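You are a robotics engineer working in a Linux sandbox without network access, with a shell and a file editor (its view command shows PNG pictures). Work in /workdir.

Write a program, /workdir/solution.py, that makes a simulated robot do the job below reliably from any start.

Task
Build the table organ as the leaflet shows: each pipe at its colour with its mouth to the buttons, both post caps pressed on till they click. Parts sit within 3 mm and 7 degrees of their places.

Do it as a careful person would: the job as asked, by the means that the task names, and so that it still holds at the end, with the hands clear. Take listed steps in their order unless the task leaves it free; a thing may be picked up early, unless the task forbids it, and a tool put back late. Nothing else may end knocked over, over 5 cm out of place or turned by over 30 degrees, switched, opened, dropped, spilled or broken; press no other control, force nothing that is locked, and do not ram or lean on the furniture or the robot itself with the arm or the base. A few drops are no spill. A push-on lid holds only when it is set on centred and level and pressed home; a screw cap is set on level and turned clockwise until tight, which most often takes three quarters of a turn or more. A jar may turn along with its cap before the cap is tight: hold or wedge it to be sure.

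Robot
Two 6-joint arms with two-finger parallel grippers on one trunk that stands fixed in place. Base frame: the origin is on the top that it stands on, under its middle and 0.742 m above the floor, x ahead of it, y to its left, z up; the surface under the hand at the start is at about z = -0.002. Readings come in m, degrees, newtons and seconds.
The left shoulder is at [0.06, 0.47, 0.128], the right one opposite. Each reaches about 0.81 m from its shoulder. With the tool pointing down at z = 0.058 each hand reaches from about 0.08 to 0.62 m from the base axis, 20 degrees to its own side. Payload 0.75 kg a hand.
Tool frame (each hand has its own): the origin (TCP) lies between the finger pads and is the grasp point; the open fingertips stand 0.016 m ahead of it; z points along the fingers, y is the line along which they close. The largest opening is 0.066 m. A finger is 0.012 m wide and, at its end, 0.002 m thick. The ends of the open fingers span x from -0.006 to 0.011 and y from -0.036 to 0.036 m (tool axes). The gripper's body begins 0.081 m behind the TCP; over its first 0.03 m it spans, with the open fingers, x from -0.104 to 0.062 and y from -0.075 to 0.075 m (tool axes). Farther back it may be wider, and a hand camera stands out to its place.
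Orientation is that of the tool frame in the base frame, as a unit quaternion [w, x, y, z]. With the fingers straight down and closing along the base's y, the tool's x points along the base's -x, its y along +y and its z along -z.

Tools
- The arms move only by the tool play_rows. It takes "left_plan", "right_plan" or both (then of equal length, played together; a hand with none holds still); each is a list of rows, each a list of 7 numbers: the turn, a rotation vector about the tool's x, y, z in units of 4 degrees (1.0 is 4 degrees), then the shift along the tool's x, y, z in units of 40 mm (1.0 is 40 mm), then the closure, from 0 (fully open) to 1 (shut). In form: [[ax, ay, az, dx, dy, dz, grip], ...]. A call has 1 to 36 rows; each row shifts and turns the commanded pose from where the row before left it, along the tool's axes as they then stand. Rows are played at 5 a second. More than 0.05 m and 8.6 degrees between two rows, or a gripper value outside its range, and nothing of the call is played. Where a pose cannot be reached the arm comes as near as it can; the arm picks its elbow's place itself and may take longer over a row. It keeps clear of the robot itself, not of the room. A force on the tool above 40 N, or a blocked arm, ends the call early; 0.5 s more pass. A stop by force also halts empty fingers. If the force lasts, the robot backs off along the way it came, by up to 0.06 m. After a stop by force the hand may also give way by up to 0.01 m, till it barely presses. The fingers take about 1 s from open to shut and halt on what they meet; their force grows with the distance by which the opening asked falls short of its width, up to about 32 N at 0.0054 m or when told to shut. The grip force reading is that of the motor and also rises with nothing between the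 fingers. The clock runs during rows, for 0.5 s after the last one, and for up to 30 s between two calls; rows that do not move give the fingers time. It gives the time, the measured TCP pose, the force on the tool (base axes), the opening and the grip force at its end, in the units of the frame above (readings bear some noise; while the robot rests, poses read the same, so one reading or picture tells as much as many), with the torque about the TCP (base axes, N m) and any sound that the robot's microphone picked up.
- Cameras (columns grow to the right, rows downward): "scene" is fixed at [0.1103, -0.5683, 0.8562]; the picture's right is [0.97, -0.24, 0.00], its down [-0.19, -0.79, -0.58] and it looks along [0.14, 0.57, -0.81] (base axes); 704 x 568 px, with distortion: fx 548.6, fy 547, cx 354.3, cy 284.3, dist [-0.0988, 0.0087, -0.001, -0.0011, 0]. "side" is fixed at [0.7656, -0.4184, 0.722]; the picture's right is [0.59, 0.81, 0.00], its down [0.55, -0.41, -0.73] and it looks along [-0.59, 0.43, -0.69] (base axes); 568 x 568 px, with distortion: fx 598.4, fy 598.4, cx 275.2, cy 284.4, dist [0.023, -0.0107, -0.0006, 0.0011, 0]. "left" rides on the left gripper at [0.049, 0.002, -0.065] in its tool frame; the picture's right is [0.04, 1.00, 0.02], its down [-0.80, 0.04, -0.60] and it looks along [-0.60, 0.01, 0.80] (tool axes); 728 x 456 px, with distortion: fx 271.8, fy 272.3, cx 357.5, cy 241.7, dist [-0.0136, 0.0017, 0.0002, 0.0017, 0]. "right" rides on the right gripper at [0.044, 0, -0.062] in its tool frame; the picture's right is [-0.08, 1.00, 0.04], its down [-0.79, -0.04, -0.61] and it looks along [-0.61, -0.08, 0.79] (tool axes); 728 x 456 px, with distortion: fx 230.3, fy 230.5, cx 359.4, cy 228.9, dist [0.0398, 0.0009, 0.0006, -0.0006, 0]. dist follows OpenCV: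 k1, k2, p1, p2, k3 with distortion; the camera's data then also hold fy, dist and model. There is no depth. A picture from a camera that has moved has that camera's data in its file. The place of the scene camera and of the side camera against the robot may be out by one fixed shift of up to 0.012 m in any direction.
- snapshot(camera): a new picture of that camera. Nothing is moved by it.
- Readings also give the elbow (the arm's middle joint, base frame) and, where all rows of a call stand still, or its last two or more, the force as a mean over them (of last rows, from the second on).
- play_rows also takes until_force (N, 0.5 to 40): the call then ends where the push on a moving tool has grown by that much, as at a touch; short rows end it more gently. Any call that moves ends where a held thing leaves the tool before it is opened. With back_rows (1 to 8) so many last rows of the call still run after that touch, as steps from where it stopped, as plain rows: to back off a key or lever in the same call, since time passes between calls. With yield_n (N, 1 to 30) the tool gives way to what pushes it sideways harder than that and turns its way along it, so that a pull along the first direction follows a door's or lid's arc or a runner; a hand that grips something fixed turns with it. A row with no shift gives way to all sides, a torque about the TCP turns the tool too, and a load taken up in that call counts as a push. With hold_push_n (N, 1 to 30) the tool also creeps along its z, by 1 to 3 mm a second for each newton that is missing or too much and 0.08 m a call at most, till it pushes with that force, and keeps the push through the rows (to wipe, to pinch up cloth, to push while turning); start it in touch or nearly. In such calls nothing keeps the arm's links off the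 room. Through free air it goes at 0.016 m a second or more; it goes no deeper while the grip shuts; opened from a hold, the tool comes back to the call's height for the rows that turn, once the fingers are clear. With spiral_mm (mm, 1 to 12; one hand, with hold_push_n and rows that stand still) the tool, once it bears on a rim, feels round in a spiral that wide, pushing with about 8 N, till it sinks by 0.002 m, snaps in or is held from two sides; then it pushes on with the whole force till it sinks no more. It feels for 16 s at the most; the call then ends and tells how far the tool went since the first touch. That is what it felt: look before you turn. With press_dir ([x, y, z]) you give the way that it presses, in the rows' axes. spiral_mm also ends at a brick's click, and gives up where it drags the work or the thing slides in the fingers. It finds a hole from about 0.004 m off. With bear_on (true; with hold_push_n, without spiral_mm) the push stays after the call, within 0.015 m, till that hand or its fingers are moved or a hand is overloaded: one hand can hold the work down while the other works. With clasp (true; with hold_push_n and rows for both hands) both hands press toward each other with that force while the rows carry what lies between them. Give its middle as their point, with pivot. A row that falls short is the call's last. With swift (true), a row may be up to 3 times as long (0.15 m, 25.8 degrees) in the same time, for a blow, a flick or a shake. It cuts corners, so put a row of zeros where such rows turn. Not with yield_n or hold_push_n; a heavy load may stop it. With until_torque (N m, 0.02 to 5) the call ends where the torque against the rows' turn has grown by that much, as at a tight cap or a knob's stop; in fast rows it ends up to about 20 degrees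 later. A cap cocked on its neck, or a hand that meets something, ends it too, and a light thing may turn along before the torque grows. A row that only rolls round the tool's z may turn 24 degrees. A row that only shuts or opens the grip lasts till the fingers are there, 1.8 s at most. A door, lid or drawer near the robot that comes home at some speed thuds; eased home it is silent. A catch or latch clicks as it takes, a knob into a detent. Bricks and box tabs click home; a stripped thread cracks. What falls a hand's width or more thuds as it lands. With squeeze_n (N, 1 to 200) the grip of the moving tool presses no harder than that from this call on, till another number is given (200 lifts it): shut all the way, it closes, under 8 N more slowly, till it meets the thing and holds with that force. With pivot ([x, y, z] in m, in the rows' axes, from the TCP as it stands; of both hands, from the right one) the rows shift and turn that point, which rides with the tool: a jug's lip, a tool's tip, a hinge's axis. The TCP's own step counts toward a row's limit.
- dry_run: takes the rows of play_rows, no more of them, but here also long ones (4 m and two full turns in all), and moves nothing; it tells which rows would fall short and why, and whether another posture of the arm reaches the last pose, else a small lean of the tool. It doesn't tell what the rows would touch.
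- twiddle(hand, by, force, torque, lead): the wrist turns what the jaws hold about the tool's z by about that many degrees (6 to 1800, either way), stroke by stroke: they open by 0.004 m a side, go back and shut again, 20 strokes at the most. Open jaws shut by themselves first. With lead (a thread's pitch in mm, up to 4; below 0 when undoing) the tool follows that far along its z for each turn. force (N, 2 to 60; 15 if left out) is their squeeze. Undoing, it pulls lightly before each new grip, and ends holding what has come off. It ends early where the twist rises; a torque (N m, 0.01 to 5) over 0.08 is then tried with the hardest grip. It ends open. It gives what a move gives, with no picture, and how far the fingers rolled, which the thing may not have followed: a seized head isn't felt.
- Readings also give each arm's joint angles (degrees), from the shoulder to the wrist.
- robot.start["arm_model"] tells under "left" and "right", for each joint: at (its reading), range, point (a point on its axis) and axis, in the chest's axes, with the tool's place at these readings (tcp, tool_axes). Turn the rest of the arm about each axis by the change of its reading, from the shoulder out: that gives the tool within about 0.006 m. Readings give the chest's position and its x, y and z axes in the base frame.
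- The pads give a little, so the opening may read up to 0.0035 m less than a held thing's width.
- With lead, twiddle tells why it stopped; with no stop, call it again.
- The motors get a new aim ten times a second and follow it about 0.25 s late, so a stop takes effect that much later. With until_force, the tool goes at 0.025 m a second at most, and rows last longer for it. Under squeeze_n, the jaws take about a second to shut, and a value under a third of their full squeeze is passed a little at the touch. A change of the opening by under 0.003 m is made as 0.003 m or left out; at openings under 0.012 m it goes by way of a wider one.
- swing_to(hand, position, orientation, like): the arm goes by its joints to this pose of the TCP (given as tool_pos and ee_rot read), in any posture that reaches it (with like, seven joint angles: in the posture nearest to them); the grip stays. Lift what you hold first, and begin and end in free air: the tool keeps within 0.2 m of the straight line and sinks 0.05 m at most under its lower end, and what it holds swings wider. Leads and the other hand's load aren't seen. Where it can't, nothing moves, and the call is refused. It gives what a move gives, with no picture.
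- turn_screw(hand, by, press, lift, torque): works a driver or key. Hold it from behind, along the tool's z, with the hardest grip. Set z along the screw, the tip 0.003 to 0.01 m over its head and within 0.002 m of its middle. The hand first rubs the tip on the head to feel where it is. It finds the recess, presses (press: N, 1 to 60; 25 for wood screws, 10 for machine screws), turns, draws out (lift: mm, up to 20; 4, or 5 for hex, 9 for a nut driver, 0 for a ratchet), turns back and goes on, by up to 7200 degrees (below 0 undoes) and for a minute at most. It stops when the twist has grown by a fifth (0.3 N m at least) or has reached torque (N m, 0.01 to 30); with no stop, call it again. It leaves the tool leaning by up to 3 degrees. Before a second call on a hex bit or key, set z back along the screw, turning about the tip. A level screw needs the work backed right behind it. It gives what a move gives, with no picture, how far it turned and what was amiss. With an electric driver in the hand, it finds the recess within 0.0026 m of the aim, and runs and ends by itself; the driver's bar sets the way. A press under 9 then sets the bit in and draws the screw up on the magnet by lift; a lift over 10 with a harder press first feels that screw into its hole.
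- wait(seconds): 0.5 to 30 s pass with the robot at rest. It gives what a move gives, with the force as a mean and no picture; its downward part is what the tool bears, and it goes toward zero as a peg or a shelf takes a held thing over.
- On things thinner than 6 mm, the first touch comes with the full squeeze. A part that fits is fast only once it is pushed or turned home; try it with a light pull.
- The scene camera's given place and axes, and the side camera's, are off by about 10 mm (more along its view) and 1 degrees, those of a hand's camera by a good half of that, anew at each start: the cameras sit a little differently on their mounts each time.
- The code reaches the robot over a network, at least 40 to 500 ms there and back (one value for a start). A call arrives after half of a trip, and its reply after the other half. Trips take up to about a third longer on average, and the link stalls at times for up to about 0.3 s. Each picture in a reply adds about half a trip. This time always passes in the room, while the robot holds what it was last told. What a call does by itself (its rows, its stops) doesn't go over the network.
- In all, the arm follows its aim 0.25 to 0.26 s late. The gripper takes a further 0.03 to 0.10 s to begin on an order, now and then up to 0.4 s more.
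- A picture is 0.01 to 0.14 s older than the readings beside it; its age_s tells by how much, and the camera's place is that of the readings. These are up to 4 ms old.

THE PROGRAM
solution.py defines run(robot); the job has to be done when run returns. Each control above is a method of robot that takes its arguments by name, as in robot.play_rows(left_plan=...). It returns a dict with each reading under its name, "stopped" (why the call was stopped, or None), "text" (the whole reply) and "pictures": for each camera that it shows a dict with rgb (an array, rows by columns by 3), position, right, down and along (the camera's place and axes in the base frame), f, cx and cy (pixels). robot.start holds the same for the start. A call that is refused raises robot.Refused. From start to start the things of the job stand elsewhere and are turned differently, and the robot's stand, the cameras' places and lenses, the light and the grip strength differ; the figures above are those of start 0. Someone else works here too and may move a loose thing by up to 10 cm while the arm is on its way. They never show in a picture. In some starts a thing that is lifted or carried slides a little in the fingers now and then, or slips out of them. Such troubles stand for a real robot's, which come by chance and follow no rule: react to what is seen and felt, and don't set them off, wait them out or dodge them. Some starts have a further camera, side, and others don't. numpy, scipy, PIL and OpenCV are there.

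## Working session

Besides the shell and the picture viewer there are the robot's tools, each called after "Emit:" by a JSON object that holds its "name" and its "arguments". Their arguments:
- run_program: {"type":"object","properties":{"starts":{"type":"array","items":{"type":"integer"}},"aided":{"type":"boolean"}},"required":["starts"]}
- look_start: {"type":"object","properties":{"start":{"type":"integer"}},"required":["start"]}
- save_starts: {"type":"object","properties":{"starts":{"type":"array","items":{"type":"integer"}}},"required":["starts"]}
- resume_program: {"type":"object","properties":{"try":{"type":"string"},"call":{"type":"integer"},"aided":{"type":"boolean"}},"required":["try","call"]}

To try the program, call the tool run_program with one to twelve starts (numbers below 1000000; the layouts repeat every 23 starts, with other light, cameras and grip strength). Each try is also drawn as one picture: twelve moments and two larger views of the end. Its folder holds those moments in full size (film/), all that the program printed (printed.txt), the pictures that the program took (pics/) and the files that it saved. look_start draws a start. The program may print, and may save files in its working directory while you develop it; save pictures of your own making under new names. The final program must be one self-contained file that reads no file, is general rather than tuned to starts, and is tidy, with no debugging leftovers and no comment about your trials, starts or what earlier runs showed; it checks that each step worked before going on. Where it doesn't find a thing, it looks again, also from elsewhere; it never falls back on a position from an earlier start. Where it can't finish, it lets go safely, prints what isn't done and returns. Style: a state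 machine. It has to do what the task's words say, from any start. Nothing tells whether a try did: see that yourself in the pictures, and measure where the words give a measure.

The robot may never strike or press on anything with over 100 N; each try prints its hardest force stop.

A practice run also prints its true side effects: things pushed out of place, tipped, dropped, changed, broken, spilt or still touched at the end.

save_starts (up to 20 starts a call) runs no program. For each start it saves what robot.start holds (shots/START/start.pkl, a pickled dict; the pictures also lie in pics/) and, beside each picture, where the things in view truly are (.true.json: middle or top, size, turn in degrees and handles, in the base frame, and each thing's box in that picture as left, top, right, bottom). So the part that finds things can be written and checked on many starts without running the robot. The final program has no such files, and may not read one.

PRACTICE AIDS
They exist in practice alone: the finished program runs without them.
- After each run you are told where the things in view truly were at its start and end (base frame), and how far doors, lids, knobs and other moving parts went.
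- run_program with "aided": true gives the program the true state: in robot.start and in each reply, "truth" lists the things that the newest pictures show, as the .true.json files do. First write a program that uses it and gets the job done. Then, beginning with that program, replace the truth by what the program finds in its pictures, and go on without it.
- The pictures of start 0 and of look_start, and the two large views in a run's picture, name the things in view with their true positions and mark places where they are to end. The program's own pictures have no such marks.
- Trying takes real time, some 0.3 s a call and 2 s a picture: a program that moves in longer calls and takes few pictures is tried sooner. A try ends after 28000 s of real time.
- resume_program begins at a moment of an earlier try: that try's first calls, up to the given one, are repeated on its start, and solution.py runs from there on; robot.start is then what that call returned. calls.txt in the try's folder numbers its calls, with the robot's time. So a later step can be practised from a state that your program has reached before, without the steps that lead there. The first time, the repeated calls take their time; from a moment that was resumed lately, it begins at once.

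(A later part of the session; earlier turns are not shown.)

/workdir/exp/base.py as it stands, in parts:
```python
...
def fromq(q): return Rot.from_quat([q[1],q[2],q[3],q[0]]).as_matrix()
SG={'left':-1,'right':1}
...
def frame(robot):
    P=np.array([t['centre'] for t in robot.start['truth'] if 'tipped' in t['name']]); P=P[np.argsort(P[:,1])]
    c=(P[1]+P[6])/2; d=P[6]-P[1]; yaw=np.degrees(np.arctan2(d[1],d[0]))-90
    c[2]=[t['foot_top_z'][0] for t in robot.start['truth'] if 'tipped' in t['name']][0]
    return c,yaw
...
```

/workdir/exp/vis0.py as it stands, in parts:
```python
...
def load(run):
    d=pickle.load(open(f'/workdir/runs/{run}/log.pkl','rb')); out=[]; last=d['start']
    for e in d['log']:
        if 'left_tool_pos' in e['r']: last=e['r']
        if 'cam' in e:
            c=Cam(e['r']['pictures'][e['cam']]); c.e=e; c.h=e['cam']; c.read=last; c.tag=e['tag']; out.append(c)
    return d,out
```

```bash
mkdir -p /workdir/src /workdir/dev && cd /workdir/src && cat > 10_geometry.py <<'E'
"""Builds the table organ in the leaflet's order: rack, post caps, pipes, buttons.

The arms first calibrate themselves on the holes of the wind chest. Each part is then
found by the hand cameras, picked up, handed over where that is needed, measured in the
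fingers, set in its seat and checked. Lengths are in mm, angles in radians.
"""
import itertools
from collections import Counter
from functools import cached_property, lru_cache

import cv2
import numpy as np
from scipy.optimize import least_squares, linear_sum_assignment

DEG = np.pi / 180
X, Y, Z = np.eye(3)


class Setback(Exception):
    """A step did not work out."""


# ---------------------------------------------------------------- poses and solids

def norm(v):
    return np.sqrt(np.square(v).sum(-1))


def unit(v):
    return v / np.maximum(norm(v), 1e-9)[..., None]


def heading(azimuth, elevation=0.0):
    flat = np.cos(elevation)
    return np.array([flat * np.cos(azimuth), flat * np.sin(azimuth), np.sin(elevation)])


def pose(place=(0, 0, 0), axes=np.eye(3)):
    result = np.eye(4)
    result[:3, :3], result[:3, 3] = axes, place
    return result


def turn(vector):
    return pose(axes=cv2.Rodrigues(np.array(vector, float))[0])


def turn_of(frame):
    return cv2.Rodrigues(frame[:3, :3].copy())[0].ravel()


def inverse(frame):
    return pose(-frame[:3, 3] @ frame[:3, :3], frame[:3, :3].T)


def carry(frame, points):
    return np.asarray(points, float) @ frame[:3, :3].T + frame[:3, 3]


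def about(point, vector):
    return pose(point) @ turn(vector) @ pose(-point)


def between(first, last, share):
    """The pose that lies a share of the straight way from first to last."""
    step = inverse(first) @ last
    return first @ pose(share * step[:3, 3]) @ turn(share * turn_of(step))


def taper(z0, x0, y0, z1, x1, y1):
    """A solid, as its eight corners, between two rectangles that are level in z."""
    return np.array([(x, y, z) for z, xs, ys in ((z0, x0, y0), (z1, x1, y1))
                     for y in ys for x in xs], float)


def box(xs, ys, zs):
    return taper(zs[0], xs, ys, zs[1], xs, ys)


def column(half, zs):
    return box((-half, half), (-half, half), zs)


def skin(solid, spacing):
    """Points spread over the faces of a solid."""
    corners = solid.reshape(2, 2, 2, 3)
    steps = [np.linspace(0, 1, int(norm(np.diff(corners, axis=n)).max() / spacing) + 2) for n in range(3)]
    grid = np.einsum("ai,bj,ck,abcx->ijkx", *[np.array([1 - s, s]) for s in steps], corners)
    outside = np.ones(grid.shape[:3], bool)
    outside[1:-1, 1:-1, 1:-1] = False
    return grid[outside]


class Obstacles:
    """Convex solids, asked for their distance from points and for what they hide."""

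    FACES = np.array([(0, 2, 3, 1), (4, 5, 7, 6), (0, 1, 5, 4), (2, 6, 7, 3), (0, 4, 6, 2), (1, 3, 7, 5)])

    def __init__(self, solids):
        solids = np.array(solids)
        quads = solids[:, self.FACES].transpose(2, 1, 0, 3)
        normals = unit(np.cross(quads[2] - quads[0], quads[3] - quads[1]))
        middles = quads.mean(0)
        normals *= np.sign(((middles - solids.mean(1)) * normals).sum(-1))[..., None]
        self.normals = normals.reshape(-1, 3).astype(np.float32)
        self.levels = (normals * middles).sum(-1).reshape(-1, 1).astype(np.float32)

    def heights(self, points):
        over = self.normals @ points.T.astype(np.float32) - self.levels
        return over.reshape(6, len(self.levels) // 6, len(points))

    def gaps(self, points):
        return self.heights(points).max(0).min(0)

    def hide(self, eye, points, swell=0.0):
        start = self.heights(eye[None]) - swell
        fall = start - (self.heights(points) - swell)
        fall[fall == 0] = 1e-6
        crossing = start / fall
        enter = np.where(fall > 0, crossing, 0).max(0)
        leave = np.where(fall < 0, crossing, 1).min(0)
        return (np.maximum(enter, 0) < np.minimum(leave, 1)).any(0)
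E
cat > 20_arm.py <<'E'
# ---------------------------------------------------------------- the arms

UPPER_ARM = np.array([59.55, 0.0, 300.0])
FOREARM, HAND = 300.0, 199.8
WIDEST = 66.0
JOINT_LOW = np.array([-165, -90, 22, -166, 14, -168]) * DEG
JOINT_HIGH = np.array([165, 66, 160, 166, 121, 168]) * DEG
USUAL_SAG = np.array([0, 0.10, 0.13, 0.3, 0.4, 0]) * DEG
USUAL_FRICTION = np.array([0.35, 0.75, 0.65, 0.15, 0.15, 0.3]) * DEG
HAND_SOLIDS = np.array([box((-37, 31), (-76, 76), (-112, -78)), box((-113, -62), (-27, 27), (-138, -88)),
                        box((-62, -36), (-14, 14), (-132, -108)), column(38, (-228, -112))])
UPPER_ARM_SOLID = taper(0, (-45, 45), (-45, 45), 330, (-35, 95), (-45, 45))
FOREARM_SOLID = column(38, (-20, 300))
HAND_SKIN = np.vstack([skin(solid, 24) for solid in HAND_SOLIDS])
FOREARM_SKIN = skin(FOREARM_SOLID, 45)


def spin_z(angle):
    c, s = np.cos(angle), np.sin(angle)
    return np.array([[c, -s, 0], [s, c, 0], [0, 0, 1]])


def spin_y(angle):
    c, s = np.cos(angle), np.sin(angle)
    return np.array([[c, 0, s], [0, 1, 0], [-s, 0, c]])


def finger_solids(opening, levels=(16, -40, -50, -80)):
    """Both fingers in the tool frame, cut into slices at these levels of z."""
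    table = np.array([(-80, -22, 24, 6, 29), (-50, -28, 33, 5, 29), (-40, -23, 26, 4.5, 26.5), (16, -4.5, 8.5, 0, 2)])

    def section(z, side):
        x0, x1, inner, outer = (np.interp(z, table[:, 0], table[:, n]) for n in range(1, 5))
        return z, (x0, x1), (side * (opening / 2 + inner), side * (opening / 2 + outer))

    return np.array([taper(*section(a, side), *section(b, side))
                     for side in (-1, 1) for a, b in zip(levels, levels[1:])])


@lru_cache(None)
def finger_skin(opening):
    slices = finger_solids(opening, (16, 6, -6, -22, -40, -50, -80))
    points = np.vstack([skin(solid, 9 - 0.2 * solid[:, 2].mean()) for solid in slices])
    return np.unique(points.round(3), axis=0)


class Arm:
    """One arm: its kinematics with the calibrated joint offsets, and its soft, sticking drive."""

    def __init__(self, link, side):
        self.link, self.side = link, side
        self.sign = 1 if side == "left" else -1
        self.shoulder = np.array([60.0, self.sign * 470.0, 128.0])
        self.senses = np.array([-self.sign, 1, 1, -self.sign, 1, -self.sign])
        self.offsets, self.mount_error = np.zeros(6), np.zeros(6)
        self.sag, self.friction = USUAL_SAG.copy(), USUAL_FRICTION.copy()
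        self.lags, self.residual, self.drag = [], np.zeros(6), np.zeros(6)
        self.command, self.in_step = self.read_tool, False
        self.grip, self.load = 0.0, None
        self.mount = inverse(self.read_tool) @ camera_pose(link.picture(side))
        self.camera_solid = box((24, self.mount[0, 3] + 17), (-11, 11), (-92, self.mount[2, 3] + 4))
        self.camera_skin = skin(self.camera_solid, 16)

    @property
    def read_joints(self):
        return np.delete(self.link.state[self.side + "_joint angles"], 2) * self.senses * DEG

    @property
    def read_tool(self):
        w, *vector = self.link.state[self.side + "_ee_rot"]
        vector = np.array(vector)
        told = turn(2 * np.arctan2(norm(vector), w) * unit(vector))
        axes = between(told, self.forward(self.read_joints), 0.4)[:3, :3]
        return pose(1000 * np.array(self.link.state[self.side + "_tool_pos"]), axes)

    @property
    def opening(self):
        return 1000 * self.link.state[self.side + "_opening"]

    @property
    def tool(self):
        return self.correction(self.read_joints) @ self.read_tool

    @property
    def joints(self):
        coarse = self.read_joints + self.offsets
        fine = self.solve(self.tool)
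        return fine if fine is not None and np.abs(fine - coarse).max() < DEG else coarse

    @property
    def mount_fix(self):
        return pose(self.mount_error[:3]) @ turn(self.mount_error[3:])

    def correction(self, read_joints):
        return self.forward(read_joints + self.offsets) @ inverse(self.forward(read_joints))

    def frames(self, q):
        """The frames of upper arm, forearm and tool."""
        upper = spin_z(q[0]) @ spin_y(q[1])
        elbow = self.shoulder + upper @ UPPER_ARM
        fore = upper @ spin_y(q[2]) @ spin_z(q[3])
        hand = fore @ spin_y(q[4]) @ spin_z(q[5])
        tip = elbow + FOREARM * fore[:, 2] + HAND * hand[:, 2]
        return pose(self.shoulder, upper), pose(elbow, fore), pose(tip, hand)

    def forward(self, q):
        return self.frames(q)[2]

    def solve(self, tool):
        """Joint angles for a tool pose, elbow up and wrist not flipped; None if too far."""
        wrist = tool[:3, 3] - HAND * tool[:3, 2] - self.shoulder
        upper, crook = norm(UPPER_ARM), np.arctan2(UPPER_ARM[0], UPPER_ARM[2])
        cosine = (wrist @ wrist - upper ** 2 - FOREARM ** 2) / (2 * upper * FOREARM)
        if abs(cosine) > 1:
            return None
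        waist, bend = np.arctan2(wrist[1], wrist[0]), np.arccos(cosine)
        lean = np.arctan2(norm(wrist[:2]), wrist[2]) - np.arctan2(FOREARM * np.sin(bend), upper + FOREARM * cosine)
        m = (spin_z(waist) @ spin_y(lean + bend)).T @ tool[:3, :3]
        return np.array([waist, lean - crook, bend + crook, np.arctan2(m[1, 2], m[0, 2]),
                         np.arctan2(norm(m[:2, 2]), m[2, 2]), np.arctan2(m[2, 1], -m[2, 0])])

    def reach(self, tool, reserve=0.0):
        q = self.solve(tool)
        inside = q is not None and np.all(q > JOINT_LOW + reserve) and np.all(q < JOINT_HIGH - reserve)
        return q if inside else None

    def hand_solids(self, opening):
        return np.concatenate([finger_solids(opening), HAND_SOLIDS, [self.camera_solid]])

    def solids(self, q=None, opening=None):
        upper, fore, tool = self.frames(self.joints if q is None else q)
        return [*carry(tool, self.hand_solids(opening or self.opening)),
                carry(fore, FOREARM_SOLID), carry(upper, UPPER_ARM_SOLID)]

    def hand_gap(self, tool, opening, obstacles):
        """The room around the hand; its body is to keep farther off than its fingertips."""
        points = np.vstack([finger_skin(round(opening)), HAND_SKIN, self.camera_skin])
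        return (obstacles.gaps(carry(tool, points)) - np.clip(-0.07 * points[:, 2], 0, 6)).min()

    def gap(self, q, opening, obstacles, cargo=None):
        """The room around hand, forearm and cargo (points in the tool frame)."""
        _, fore, tool = self.frames(q)
        room = min(self.hand_gap(tool, opening, obstacles), obstacles.gaps(carry(fore, FOREARM_SKIN)).min() - 10)
        if q[4] > 85 * DEG:
            front = HAND_SKIN[HAND_SKIN[:, 2] > -140]
            if norm(carry(inverse(fore) @ tool, front)[:, :2]).min() < 25:
                return -1.0
        return room if cargo is None else min(room, obstacles.gaps(carry(tool, cargo)).min())

    def weight_torques(self, q):
        upper, fore, tool = self.frames(q)
        elbow, wrist = fore[:3, 3], tool[:3, 3] - HAND * tool[:3, 2]
        places = np.array([self.shoulder + 0.68 * (elbow - self.shoulder), (elbow + wrist) / 2,
                           carry(tool, (-9, 0, -110))])
        weights = np.array([7.8, 10.9, 10.9])
        pitch_axis = fore[:3, 1]
        joints = ((self.shoulder, Z, 0), (self.shoulder, upper[:3, 1], 0), (elbow, upper[:3, 1], 1),
                  (wrist, fore[:3, 2], 2), (wrist, pitch_axis, 2), (wrist, tool[:3, 2], 2))
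        levers = [(weights[n:] @ (places[n:] - point), axis) for point, axis, n in joints]
        return np.array([lever[0] * axis[1] - lever[1] * axis[0] for lever, axis in levers]) / 1000

    def aim(self, q):
        """The command under which the joints, dragged as they are, come to rest at q."""
        lag = self.sag * self.weight_torques(q) - self.friction * self.drag + self.residual
        return self.forward(q - self.offsets - lag)

    def learn(self, fresh):
        """Takes the present lag behind the command into the model of sag and friction."""
        q, asked = self.joints, self.solve(self.command)
        if asked is None or np.abs(q - self.offsets - asked).max() > 5 * DEG:
            self.in_step = False
            raise Setback(f"the {self.side} arm did not follow")
        lag, torques = q - self.offsets - asked, self.weight_torques(q)
        if fresh:
            self.lags.append((torques, -self.drag, lag))
            for n, (loads, drags, lags) in enumerate(np.array(self.lags).T):
                terms = np.vstack([np.c_[loads, drags], np.diag([2.0, 1.5])])
                sums = np.r_[lags, 2.0 * USUAL_SAG[n], 1.5 * USUAL_FRICTION[n]]
                self.sag[n], self.friction[n] = np.linalg.lstsq(terms, sums, rcond=None)[0]
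        self.residual = np.clip(lag - self.sag * torques + self.friction * self.drag, -DEG, DEG)

    def anchor(self):
        """Gives the command outright, since rows only add to a command that is not told back."""
        command = self.command if self.in_step else self.aim(self.joints)
        vector = turn_of(command)
        half = norm(vector) / 2
        self.link.call("swing_to", hand=self.side, position=(command[:3, 3] / 1000).tolist(),
                       orientation=np.r_[np.cos(half), np.sin(half) * unit(vector)].tolist(),
                       like=list(self.link.state[self.side + "_joint angles"]))
        self.command, self.in_step = command, True

    def play(self, commands, **options):
        if not self.in_step:
            self.anchor()
        rows = []
        for command in commands:
            first, whole = self.command, inverse(self.command) @ command
            count = int(max(norm(whole[:3, 3]) / 49, norm(turn_of(whole)) / (8.5 * DEG))) + 1
            for n in range(count):
                following = between(first, command, (n + 1) / count)
                step, self.command = inverse(self.command) @ following, following
                rows.append(np.r_[turn_of(step) / (4 * DEG), step[:3, 3] / 40, self.grip].round(6).tolist())
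            self.command = command
        for n in range(0, len(rows), 36):
            stopped = self.link.call("play_rows", **{self.side + "_plan": rows[n:n + 36]}, **options)
            if stopped:
                self.in_step, self.drag, self.residual = False, np.zeros(6), np.zeros(6)
                raise Setback(f"the {self.side} arm was stopped: {stopped}")

    def follow(self, path):
        """Plays a path of joint angles, a row each, with sag and friction made up for."""
        if not self.in_step:
            self.anchor()
        commands = []
        for before, q in zip(path, path[1:]):
            self.drag = np.clip(self.drag + (q - before) / (0.05 * DEG), -1, 1)
            commands.append(self.aim(q))
        self.play(commands)

    def travel(self, corners):
        """Goes through free air along straight lines in joint space."""
        path = np.vstack([np.linspace(a, b, int(np.abs(b - a).max() / (3 * DEG)) + 2)
                          for a, b in zip(corners, corners[1:])])
        tools = [self.forward(q) for q in path]
        steps = [inverse(a) @ b for a, b in zip(tools, tools[1:])]
        efforts = [max(norm(step[:3, 3]) / 42, norm(turn_of(step)) / (7.8 * DEG), np.abs(change).max() / (10 * DEG))
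                   for step, change in zip(steps, np.diff(path, axis=0))]
        clock = np.r_[0, np.cumsum(efforts)]
        times = clock[-1] * eased(clock[-1])
        self.residual = np.zeros(6)
        self.follow(np.array([np.interp(times, clock, joint) for joint in path.T]).T)
        self.anchor()
        self.learn(fresh=True)

    def line(self, goal, pace=10.0, free=True):
        """Goes straight to a tool pose at a pace in mm a row; free tells that it ends out of touch."""
        start = self.tool
        step = inverse(start) @ goal
        rows = max(norm(step[:3, 3]) / pace, norm(turn_of(step)) / (4 * DEG))
        path = [self.solve(between(start, goal, share)) for share in eased(rows)]
        if any(q is None for q in path) or np.abs(np.diff(path, axis=0)).max() > 40 * DEG:
            raise Setback(f"the {self.side} arm cannot go straight there")
        self.follow(path)
        if free:
            self.learn(fresh=norm(step[:3, 3]) > 15)

    def shift(self, way, pace=3.0):
        """Shifts the command without turning it, which the arm follows best."""
        rows = int(norm(way) / pace) + 1
        self.play([pose(way * (n + 1) / rows) @ self.command for n in range(rows)])

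    def set_fingers(self, opening):
        grip = float(np.clip(1 - opening / WIDEST, 0, 1))
        if grip != self.grip:
            if not self.in_step:
                self.anchor()
            self.grip = grip
            self.play([self.command] * 2)


def eased(rows):
    """Shares of a way, one for each row, that takes so many rows at full pace and ends gently."""
    paces = [0.7, 0.3] if rows < 0.7 else [0.5] + [1.0] * int(rows - 0.35) + [0.55, 0.22, 0.08]
    return np.r_[0, np.cumsum(paces)] / np.sum(paces)


def camera_pose(picture):
    u, _, v = np.linalg.svd(np.array([picture["right"], picture["down"], picture["along"]], float).T)
    return pose(1000 * np.array(picture["position"]), u @ v)


class Link:
    """The connection to the robot; it keeps the newest readings."""

    def __init__(self, robot):
        self.robot, self.state, self.clicks = robot, robot.start, 0

    def call(self, control, **arguments):
        """Runs a control and returns why it was stopped or refused, else None."""
        try:
            self.state = getattr(self.robot, control)(**arguments)
        except self.robot.Refused as refusal:
            return str(refusal)
        self.clicks += "click" in self.state["text"]
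        return self.state["stopped"]

    def picture(self, camera):
        return self.robot.snapshot(camera=camera)["pictures"][camera]
E
cd /workdir; python3 - <<'E'
import pickle,numpy as np
d=pickle.load(open('runs/010_start1/log.pkl','rb'))
p=d['log'][3]['r']['pictures']['left']; print({k:v for k,v in p.items() if k!='rgb'})
import sys; sys.path.insert(0,'exp')
from base import *
np.set_printoptions(precision=2,suppress=True,linewidth=200)
A=[]
for n in range(20):
    s=pickle.load(open(f'shots/{n}/start.pkl','rb'))
    for h in SG:
        p=s['pictures'][h]; R=fromq(s[h+'_ee_rot']); A.append([*(R.T@(np.array(p['position'])-s[h+'_tool_pos'])*1e3),*(R.T@p['along']),p['f'],p['cx'],p['cy'],p['dist'][0],*p['rgb'].shape[:2],*s[h+'_joint angles']])
print(np.min(A,0));print(np.max(A,0))
E
```

```text
{'position': array([0.1787, 0.2947, 0.1402]), 'right': array([-0.11  ,  0.9939,  0.0031]), 'down': array([0.8944, 0.0975, 0.4365]), 'along': array([ 0.4335,  0.0508, -0.8997]), 'f': 238.6, 'cx': 366.2, 'cy': 230.8, 'fy': 239.1, 'dist': array([ 0.0476, -0.0077,  0.0002,  0.0002,  0.    ]), 'model': 'radial', 'age_s': 0.05}
[ 43.34 -11.35 -68.45  -0.65  -0.1    0.76 230.3  342.2  216.6   -0.01 456.   728.    16.3   -6.5    0.    35.1   -0.1   91.5   16.2 ]
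[ 57.34  10.18 -60.85  -0.5    0.1    0.86 325.9  381.7  241.7    0.06 456.   728.    63.2   35.4    0.    96.2    0.2  115.7   62.6 ]
```

```bash
cd /workdir/src && python3 - <<'E'
s=open('20_arm.py').read()
s=s.replace("""        self.camera_solid = box((24, self.mount[0, 3] + 17), (-11, 11), (-92, self.mount[2, 3] + 4))
""","""        x, y, z = self.mount[:3, 3]
        self.camera_solid = box((24, x + 17), (y - 11, y + 11), (-92, z + 4))
""")
open('20_arm.py','w').write(s)
E
cat > 30_kit.py <<'E'
# ---------------------------------------------------------------- the kit
# Sizes are nominal and are multiplied by the scale that is measured on the chest. The chest
# frame lies on its top in the middle of the pipe row, with the buttons toward -x.

SLOTS = (3.5 - np.arange(8)) * 29.0
BUTTON_ROW, STRIP_ROW, POST_Y = -70.0, -38.0, 137.0
POST_SHOULDER, PIN_TOP, RACK_THICKNESS, MAT_LEVEL = 55.0, 74.0, 9.0, -44.0
RACK_TOP = POST_SHOULDER + RACK_THICKNESS
FOOT = 24.5
CHEST_HOLES = np.array([(x, y, 0) for x in (0, BUTTON_ROW) for y in SLOTS])
PIPES = {"red": (189.0, (190, 45, 45)), "orange": (170.5, (225, 120, 50)), "yellow": (156.0, (230, 195, 60)),
         "green": (147.5, (75, 150, 75)), "teal": (134.0, (55, 160, 160)), "blue": (123.0, (60, 95, 185)),
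         "purple": (112.0, (125, 75, 165)), "white": (106.5, (230, 230, 225))}


def lathe(profile, sides=32):
    """Points of a turned piece, from its (radius, height) pairs."""
    angles = np.arange(sides) * 2 * np.pi / sides
    return np.array([(r * np.cos(a), r * np.sin(a), z) for r, z in profile for a in angles])


def mark(corners, facing, spacing=2.0):
    """Samples (point, direction, face normal) of a line drawn on a face."""
    samples = []
    for a, b in zip(np.array(corners, float), np.array(corners[1:], float)):
        count = max(int(norm(b - a) / spacing), 2)
        samples += [(a + (b - a) * n / count, unit(b - a), facing) for n in range(1, count)]
    return samples


def square_mark(middle, half_u, half_v, facing, spacing=2.0):
    signs = ((-1, -1), (1, -1), (1, 1), (-1, 1), (-1, -1))
    return mark([np.array(middle) + a * half_u + b * half_v for a, b in signs], facing, spacing)


def round_mark(middle, radius):
    ring = lathe([(radius, 0)], 14) + middle
    return mark([*ring, ring[0]], Z)


class Shape:
    """How a part looks (convex pieces and marks on its faces) and which room it takes."""

    def __init__(self, scale, pieces, marks, solids, width):
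        self.pieces = [scale * piece for piece in pieces]
        self.marks = np.array(marks).reshape(-1, 3, 3) * np.array([scale, 1, 1])[:, None]
        self.solids = scale * np.array(solids)
        self.skin = np.vstack([skin(solid, 12) for solid in self.solids])
        self.width = scale * width
        self.length = self.solids[..., 2].max()
        self.middle = Z * self.length / 2


def rack_shape(scale):
    plate = box((-22, 22), (-150, 150), (0, RACK_THICKNESS))
    marks = square_mark(RACK_THICKNESS * Z, 22 * X, 150 * Y, Z, 6)
    for y in SLOTS:
        marks += square_mark((0, y, RACK_THICKNESS), 10.4 * X, 10.4 * Y, Z, 3)
    for y in (-POST_Y, POST_Y):
        marks += round_mark((0, y, RACK_THICKNESS), 4.3)
    return Shape(scale, [plate], marks, [plate], 44)


def pipe_shape(scale, length):
    body = column(10, (FOOT, length))
    marks = square_mark(length * Z, 6.8 * X, 6.8 * Y, Z, 1.5)
    marks += square_mark((-10, 0, FOOT + 19.7), 6.7 * Y, 2.3 * Z, -X, 1.5)
    marks += square_mark((-10, 0, FOOT + 13.5), 8 * Y, 2.85 * Z, -X, 1.5)
    for facing in (X, Y, -X, -Y):
        middle, along = 10 * facing + (length - 12) * Z, 10 * np.cross(Z, facing)
        marks += mark([middle - along, middle + along], facing)
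    foot = [lathe([(2.5, 0), (3.85, 1.5), (3.85, 12.5)]), lathe([(3.85, 12), (6.3, FOOT)])]
    return Shape(scale, [body, *foot], marks, [body, column(4.5, (0, FOOT))], 20)


def cap_shape(scale):
    dome = lathe([(8.6, 0), (8.6, 14.5), (7.0, 19), (4.0, 22.3)])
    return Shape(scale, [dome], [], [column(8, (0, 22.3))], 17.2)


def button_shape(scale):
    pieces = [lathe([(9, 24), (9, 36), (7.5, 37.7), (3, 38)]), lathe([(2, 0), (2.9, 1), (2.9, 24.5)])]
    return Shape(scale, pieces, [], [column(8.5, (24, 38)), column(2.9, (0, 24))], 18)


class Part:
    """A part of the kit. Its place is given in its carrier's tool frame, or else in the base frame."""

    def __init__(self, kind, name, shape):
        self.kind, self.name, self.shape = kind, name, shape
        self.place = self.carrier = self.seat = None
        self.mouth_known = kind != "pipe"

    @property
    def pose(self):
        return self.carrier.tool @ self.place if self.carrier else self.place

    @property
    def middle(self):
        return carry(self.pose, self.shape.middle)


def kit_fixtures():
    """What stands fixed about the chest, in its frame; the first seven can bear a loose part."""
    floor = MAT_LEVEL
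    solids = [box((-900, 900), (-1200, 1200), (-400, floor - 8)), box((-216, 103), (-419, 419), (-90, floor)),
              box((-96, 80), (-153, 153), (-90, 0))]
    solids += [box((14, 54), (side * 188, side * 400), (-90, floor + 40)) for side in (-1, 1)]
    solids += [box((-92, -60), (side * 188, side * 400), (-90, floor + 14)) for side in (-1, 1)]
    solids += [box((34, 82), (-110, 110), (0, 36)), taper(-60, (112, 400), (-320, 320), 400, (280, 400), (-320, 320))]
    for side in (-1, 1):
        solids += [column(8, (0, POST_SHOULDER)) + side * POST_Y * Y, column(3.7, (0, PIN_TOP)) + side * POST_Y * Y,
                   box((-198, -134), (side * 54, side * 62), (-90, floor + 8))]
    return np.array(solids)


def robot_fixtures():
    solids = [column(55, (-20, 110)), column(25, (0, 1200))]
    for side in (-1, 1):
        solids += [box((-150, 165), (side * 365, side * 575), (-20, 12)), column(75, (0, 175)) + (60, side * 470, 0)]
    return solids


class Scene:
    """All that is known of the work place."""

    def __init__(self, arms):
        self.arms, self.parts = arms, []
        self.chest, self.scale = None, 1.0

    def at(self, *place):
        return carry(self.chest, self.scale * np.array(place))

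    def other(self, arm):
        return self.arms[arm is self.arms[0]]

    def fixtures(self):
        if self.chest is None:
            return [column(2000, (-100, 130)), *robot_fixtures()]
        return [*carry(self.chest, self.scale * kit_fixtures()), *robot_fixtures()]

    def solids(self, without=()):
        solids = self.fixtures()
        for part in self.parts:
            if part.place is not None and part not in without:
                solids += list(carry(part.pose, part.shape.solids))
        return solids

    def obstacles(self, arm, without=(), alone=False):
        """What an arm has to keep clear of; alone leaves the other arm out."""
        return Obstacles(self.solids([arm.load, *without]) + ([] if alone else self.other(arm).solids()))

    def ground(self, point):
        """The height of the fixed surface under a point."""
        flat = carry(inverse(self.chest), point)[:2] / self.scale
        tops = [solid[:, 2].max() for solid in kit_fixtures()[:7]
                if np.all(solid[:, :2].min(0) < flat) and np.all(flat < solid[:, :2].max(0))]
        return self.at(0, 0, max(tops, default=MAT_LEVEL))[2]
E
cat > 40_paths.py <<'E'
# ---------------------------------------------------------------- paths and viewpoints

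LEVERS = np.array([450, 450, 350, 150, 200, 110])


def span(a, b):
    """About how far the arm's parts go between two postures."""
    return norm((a - b) * LEVERS)


def find_route(arm, goal, obstacles, cargo, margin, rng):
    """Corners of a joint path that keeps the margin, save where its ends themselves do not."""
    start, opening = arm.joints, arm.opening
    ends = [(q, arm.gap(q, opening, obstacles, cargo) - 1.5) for q in (start, goal)]

    def free(q):
        needed = min(margin, *(gap + 0.12 * span(q, end) for end, gap in ends))
        return arm.gap(q, opening, obstacles, cargo) >= needed

    def clear(a, b):
        count = int(span(a, b) / 14) + 2
        order = sorted(range(1, count), key=lambda n: -(n & -n))
        return all(free(a + (b - a) * n / count) for n in order)

    def shortened(corners):
        for n in range(len(corners) - 1, 1, -1):
            if clear(corners[0], corners[n]):
                return corners[:1] + shortened(corners[n:])
        return corners[:1] + shortened(corners[1:]) if corners else []

    if clear(start, goal):
        return [start, goal]
    trees = [[start]], [[goal]]
    for attempt in range(500):
        side = attempt % 2
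        if attempt < 60:
            way = unit(Z + attempt / 60 * rng.normal(size=3)) * rng.uniform(40, 170)
            q = arm.solve(pose(way) @ arm.forward(ends[side][0]))
        else:
            q = start + (goal - start) * rng.uniform(-0.1, 1.1, 6)
            q += rng.normal((0, -15, 0, 0, 0, 0), 10 + attempt / 25) * DEG
        if q is None:
            continue
        q = np.clip(q, JOINT_LOW, JOINT_HIGH)
        if not free(q):
            continue
        branches = [next((branch for branch in sorted(tree, key=lambda b: span(b[-1], q))[:3]
                          if clear(branch[-1], q)), None) for tree in trees]
        if all(branches):
            return shortened(branches[0] + [q] + branches[1][::-1])
        for tree, branch in zip(trees, branches):
            if branch:
                tree.append(branch + [q])
    return None


def viewpoints(arm, target, direction, distance, squint=19 * DEG):
    """Postures in which the hand's camera sees a target, past the fingers, from a direction."""
    toward = spin_z(np.arctan2(direction[1], direction[0])) @ spin_y(np.pi + np.arccos(direction[2]))
    for roll in np.arange(0, 360, 30) * DEG:
        axes = toward @ spin_z(roll) @ spin_y(squint)
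        q = arm.reach(pose(target + distance * direction - axes @ arm.mount[:3, 3], axes), 2 * DEG)
        if q is not None:
            yield q


def hand_down(place, azimuth=0.0, pitch=0.0):
    """A tool pose whose fingers point down, and by the pitch toward the azimuth."""
    return pose(place, spin_z(azimuth) @ spin_y(np.pi - pitch))
E
cat > 50_view.py <<'E'
# ---------------------------------------------------------------- pictures

class View:
    """A picture of a hand's camera, with the robot's posture at that moment."""

    def __init__(self, arm, picture, arms):
        self.arm, self.rgb = arm, np.ascontiguousarray(picture["rgb"], np.uint8)
        self.focal = np.array([picture["f"], picture.get("fy", picture["f"])])
        self.centre = np.array([picture["cx"], picture["cy"]])
        self.distortion = np.array(picture.get("dist", np.zeros(5)), float)
        self.read_joints, self.read_pose = arm.read_joints, camera_pose(picture)
        self.tools = {each: each.tool for each in arms}
        self.relocate()
        solids = [solid for each in arms for solid in each.solids()]
        self.robot = [solid for solid in solids if Obstacles([solid]).gaps(self.eye[None])[0] > 9]

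    def relocate(self):
        self.pose = self.arm.correction(self.read_joints) @ self.read_pose @ self.arm.mount_fix
        self.eye = self.pose[:3, 3]

    def depth(self, points):
        return (points - self.eye) @ self.pose[:3, 2]

    def flatten(self, points):
        local = (points - self.eye) @ self.pose[:3, :3]
        return local[..., :2] / np.maximum(local[..., 2:], 2.0)

    def project(self, points):
        flat = self.flatten(points)
        x, y = flat[..., 0], flat[..., 1]
        k1, k2, p1, p2, k3 = self.distortion
        r = np.minimum(x * x + y * y, 4.5)
        gain = 1 + r * (k1 + r * (k2 + r * k3)) + np.clip(2 * (p1 * y + p2 * x), -0.1, 0.1)
        return np.stack([x * gain + p2 * r, y * gain + p1 * r], -1) * self.focal + self.centre

    def rays(self, pixels):
        seen = ((np.array(pixels, float) - self.centre) / self.focal).reshape(-1, 1, 2)
        flat = cv2.undistortPointsIter(seen, np.eye(3), self.distortion, None, None, (3, 30, 1e-8))[:, 0]
        return unit(np.c_[flat, np.ones(len(flat))] @ self.pose[:3, :3].T)

    def on_level(self, pixels, height):
        rays = self.rays(pixels)
        return self.eye + rays * (height - self.eye[2]) / np.minimum(rays[:, 2:], -1e-3)

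    def frames(self, pixels, border=3):
        return np.all((pixels > border) & (pixels < np.array(self.rgb.shape[1::-1]) - 1 - border), -1)

    def sample(self, image, pixels):
        """The image's values at these pixels; it may be finer than the picture."""
        zoom = image.shape[0] / self.rgb.shape[0]
        grid = ((np.clip(pixels, -9, 9999) + 0.5) * zoom - 0.5).astype(np.float32).reshape(len(pixels), -1, 2)
        values = cv2.remap(image, grid, None, cv2.INTER_LINEAR)
        return values.reshape(pixels.shape[:-1] + image.shape[2:]).astype(np.float32)

    @cached_property
    def unmasked(self):
        """One where the picture does not show the robot."""
        mask = np.ones(self.rgb.shape[:2], np.uint8)
        for solid in self.robot:
            points = skin(solid, 5 if norm(solid - self.eye).min() < 100 else 60)
            points = points[self.depth(points) > 4]
            if len(points) > 2:
                cv2.fillConvexPoly(mask, cv2.convexHull(self.project(points).astype(np.int32)), 0)
        return cv2.erode(mask, np.ones((7, 7), np.uint8))

    def plan(self, frame, xs, ys):
        """The picture laid onto the plane of a frame, and where it is valid."""
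        grid = np.stack([*np.meshgrid(xs, ys, indexing="ij"), np.zeros((len(xs), len(ys)))], -1)
        pixels = self.project(carry(frame, grid))
        return self.sample(self.rgb, pixels), self.sample(self.unmasked, pixels) * self.frames(pixels)


def blurred(image, sigma):
    return cv2.GaussianBlur(np.asarray(image, np.float32), (0, 0), sigma)


def relief(colours, valid, sigma):
    """The fine detail of a plan, free of the light's colour and strength."""
    logs, valid = np.log(colours + 12), valid[..., None]
    level = blurred(logs * valid, sigma) / (blurred(valid, sigma)[..., None] + 1e-4)
    return (logs - level) * valid


def best_match(detail, pattern):
    """Where the middle of a pattern fits a plan's detail best, and how well."""
    products = cv2.matchTemplate(detail, pattern, cv2.TM_CCORR)
    energy = cv2.matchTemplate(detail * detail, (pattern != 0).astype(np.float32), cv2.TM_CCORR)
    own = np.square(pattern).sum()
    scores = products / np.sqrt(own * np.maximum(energy, 0.25 * own))
    corner = np.unravel_index(scores.argmax(), scores.shape)
    return scores[corner], np.array(corner) + (np.array(pattern.shape[:2]) - 1) / 2


def dark_spots(channel, size=25):
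    """The middles of the small, compact, dark spots of a picture."""
    grey = blurred(channel, 0.6)
    around = cv2.morphologyEx(grey, cv2.MORPH_CLOSE, cv2.getStructuringElement(cv2.MORPH_ELLIPSE, (size, size)))
    ratio = grey / (around + 1)
    count, labels, stats, _ = cv2.connectedComponentsWithStats(((ratio < 0.72) & (around > 35)).astype(np.uint8))
    spots = []
    for n in range(1, count):
        left, top, width, height, area = stats[n]
        if 6 < area < size * size and area > 0.45 * width * height and max(width, height) < 3 * min(width, height):
            window = np.s_[top:top + height, left:left + width]
            weights = np.clip(0.72 - ratio[window], 0, 0.15) * (labels[window] == n)
            spots.append((np.mgrid[window] * weights).sum((1, 2))[::-1] / weights.sum())
    return np.array(spots).reshape(-1, 2)
E
cat > 55_calibration.py <<'E'
# ---------------------------------------------------------------- calibration on the chest

class Calibration:
    """Finds the chest, and from its holes the arms' joint offsets and the cameras' mounts."""

    XS, YS = np.arange(-88, 12.1, 2.0), np.arange(-126, 126.1, 2.0)

    def __init__(self, scene):
        self.scene, self.sightings, self.order = scene, [], None
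        x, y = np.meshgrid(self.XS, self.YS, indexing="ij")
        beside = np.abs(y[..., None] - SLOTS).min(-1)
        drawing = np.full(x.shape + (3,), (150, 85, 45), np.float32)
        drawing[(np.abs(x - STRIP_ROW) < 9.5) & (np.abs(y) < 120)] = 200
        drawing[(np.hypot(x, beside) < 4.5) | (np.hypot(x - BUTTON_ROW, beside) < 3.3)] = (45, 25, 15)
        drawing[(np.abs(x - STRIP_ROW) < 7) & (beside < 12)] = (135, 125, 115)
        self.pattern = relief(blurred(drawing, 0.6), np.ones(x.shape, np.float32), 6)

    def count(self, arm):
        return sum(view.arm is arm for view, _, _ in self.sightings)

    def search(self, view):
        """The chest's frame and scale as they appear in this view, and how well they fit."""
        scene = self.scene
        if scene.chest is None:
            guess, reach, yaws, scales = pose((380, 0, 45)), 230, np.arange(-30, 31, 2.5), np.arange(0.84, 1.1, 0.03)
        elif self.count(view.arm) < 6:
            guess, reach, yaws = scene.chest, 70, np.arange(-10, 11, 2)
            scales = scene.scale * np.arange(0.88, 1.13, 0.03)
        else:
            guess, reach, yaws, scales = scene.chest, 12, (-1.5, 0, 1.5), [scene.scale]
        xs, ys = (np.arange(axis[0] - reach, axis[-1] + reach + 1, 2.0) for axis in (self.XS, self.YS))
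        found = []
        for yaw, scale in itertools.product(yaws, scales):
            frame = guess @ turn(yaw * DEG * Z)
            score, cell = best_match(relief(*view.plan(frame, scale * xs, scale * ys), 6), self.pattern)
            shift = 2 * cell + (xs[0] - self.XS.mean(), ys[0])
            found.append((score, frame @ pose([*(scale * shift), 0]), scale))
        return max(found, key=lambda entry: entry[0])

    def add(self, view):
        """Takes the holes seen in a view into the calibration; tells whether there were enough."""
        score, frame, scale = self.search(view)
        spots = dark_spots(view.rgb[..., 0])
        if score < 0.3 or len(spots) < 6:
            return False
        spots = spots[view.frames(spots, 12) & (view.sample(view.unmasked, spots) > 0.5)]
        if len(spots) < 6:
            return False
        places = carry(inverse(frame), view.on_level(spots, frame[2, 3])) / scale
        distances = norm(CHEST_HOLES[:, None] - places)
        holes = np.flatnonzero(distances.min(1) < 7)
        nearest = distances.argmin(1)[holes]
        while len(holes) >= 6:
            terms = np.c_[CHEST_HOLES[holes, :2], np.ones(len(holes))]
            misses = norm(terms @ np.linalg.lstsq(terms, places[nearest], rcond=None)[0] - places[nearest])
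            if misses.max() < 2:
                break
            holes, nearest = np.delete(holes, misses.argmax()), np.delete(nearest, misses.argmax())
        if len(holes) < 6 or self.scene.chest is None and (len(holes) < 13 or np.ptp(holes % 8) < 7):
            return False
        if self.scene.chest is None:
            self.scene.chest, self.scene.scale = frame, scale
        self.sightings.append((view, holes, spots[nearest]))
        self.adjust()
        if self.order is None:
            self.read_strip(view)
        return True

    def read_strip(self, view):
        """Reads which colour the chest's strip gives to which slot."""
        scene = self.scene
        colours, valid = view.plan(scene.chest, scene.scale * self.XS, scene.scale * self.YS)
        self.pattern = relief(colours, valid, 6)
        rows = colours[np.abs(self.XS - STRIP_ROW) < 5]
        seen = [np.median(rows[:, np.abs(np.abs(self.YS - y) - 8.5) < 2], (0, 1)) for y in SLOTS]
        hues = [np.log(np.array(values) + 12.0) for values in (seen, [colour for _, colour in PIPES.values()])]
        hues = [logs - logs.mean(0) - logs.mean(1)[:, None] + logs.mean() for logs in hues]
        self.order = [list(PIPES)[n] for n in linear_sum_assignment(norm(hues[0][:, None] - hues[1]) ** 2)[1]]

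    def misses(self):
        holes = carry(self.scene.chest, self.scene.scale * CHEST_HOLES)
        return [view.project(holes[seen]) - pixels for view, seen, pixels in self.sightings]

    def adjust(self):
        """Fits chest, joint offsets and camera mounts to all sightings at once."""
        scene = self.scene
        spreads = np.r_[200, 200, 12, 0.5, 0.04,
                        np.tile([0.05, 0.03, 0.03, 0.06, 0.03, 0.05] + [4.0] * 3 + [0.007] * 3, 2)]
        usual = np.r_[380, 0, 45, 0, 0.96, np.zeros(24)]

        def residuals(scaled):
            values = usual + scaled * spreads
            scene.chest, scene.scale = pose(values[:3], spin_z(values[3])), values[4]
            for arm, own in zip(scene.arms, values[5:].reshape(2, 2, 6)):
                arm.offsets, arm.mount_error = own
            for view, _, _ in self.sightings:
                view.relocate()
            misses = np.vstack(self.misses()).ravel() / 0.35
            return np.r_[misses / (1 + misses ** 2 / 4) ** 0.25, scaled]

        now = np.r_[scene.chest[:3, 3], turn_of(scene.chest)[2], scene.scale,
                    np.ravel([(arm.offsets, arm.mount_error) for arm in scene.arms])]
        residuals(least_squares(residuals, (now - usual) / spreads, max_nfev=30, ftol=1e-4).x)
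E
cd /workdir && cat > build.py <<'E'
#!/usr/bin/env python3
# usage: build.py [dev files...]  -> solution.py
import sys,glob
src=''.join(open(f).read().rstrip('\n')+'\n\n\n' for f in sorted(glob.glob('/workdir/src/*.py')))
open('/workdir/lib.py','w').write(src.rstrip('\n')+'\n')
for a in sys.argv[1:]:
    src+=(a if '=' in a else open(f'/workdir/dev/{a}.py').read())+'\n\n'
open('/workdir/solution.py','w').write(src.rstrip('\n')+'\n')
compile(src,'solution.py','exec'); print(src.count('\n'),'lines')
E
cat > dev/rec.py <<'E'
import pickle, traceback, time, sys
LOG=[]
def log(*a):
    s=' '.join(np.array2string(x,precision=2,suppress_small=True,max_line_width=250) if isinstance(x,np.ndarray) else ('%.2f'%x if isinstance(x,(float,np.floating)) else str(x)) for x in a)
    s='%4d %6.1f p%-3d %s'%(Rec.n,Rec.t,Rec.pics,s)
    with open('log.txt','a') as f: f.write(s+'\n')
class Rec:
    n=0; t=0.0; pics=0; truth=None
    def __init__(s,robot):
        s.robot=robot; s.start=robot.start; s.Refused=robot.Refused; s.f=None if hasattr(robot,'replay') else open('calls.pkl','wb'); s.dump(('start',{},robot.start)); Rec.truth=robot.start.get('truth')
    def dump(s,e):
        if s.f is None: return
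        r=e[2]
        if isinstance(r,dict) and r.get('pictures'):
            r=dict(r); r['pictures']={k:dict(p,rgb=None,png=cv2.imencode('.png',np.asarray(p['rgb']))[1].tobytes()) for k,p in r['pictures'].items()}
        pickle.dump((e[0],e[1],r),s.f); s.f.flush()
    def __getattr__(s,name):
        def call(**k):
            Rec.n+=1
            try: r=getattr(s.robot,name)(**k)
            except s.Refused as e:
                s.dump((name,k,str(e))); log('REFUSED',name,e); raise
            s.dump((name,k,r)); Rec.t=r.get('time_s') or Rec.t; Rec.pics+=name=='snapshot'; Rec.truth=r.get('truth') or Rec.truth
            if r.get('stopped'): log('STOPPED',name,r['stopped'])
            extra=[l for l in r['text'].split('\n') if not l.startswith(('left_','right_','chest','time_s'))]
            if extra and name!='snapshot': log('TEXT',name,' | '.join(extra)[:300])
            return r
        return call
def run(robot):
    t=time.process_time()
    try: main(Rec(robot))
    except Exception: log(traceback.format_exc()); print(traceback.format_exc()[-300:])
    log('cpu',time.process_time()-t)
E
sed -i "s/hasattr(robot,'replay')/type(robot).__name__ in ('Replay','Mock')/" dev/rec.py
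```

```text
(no output)
```

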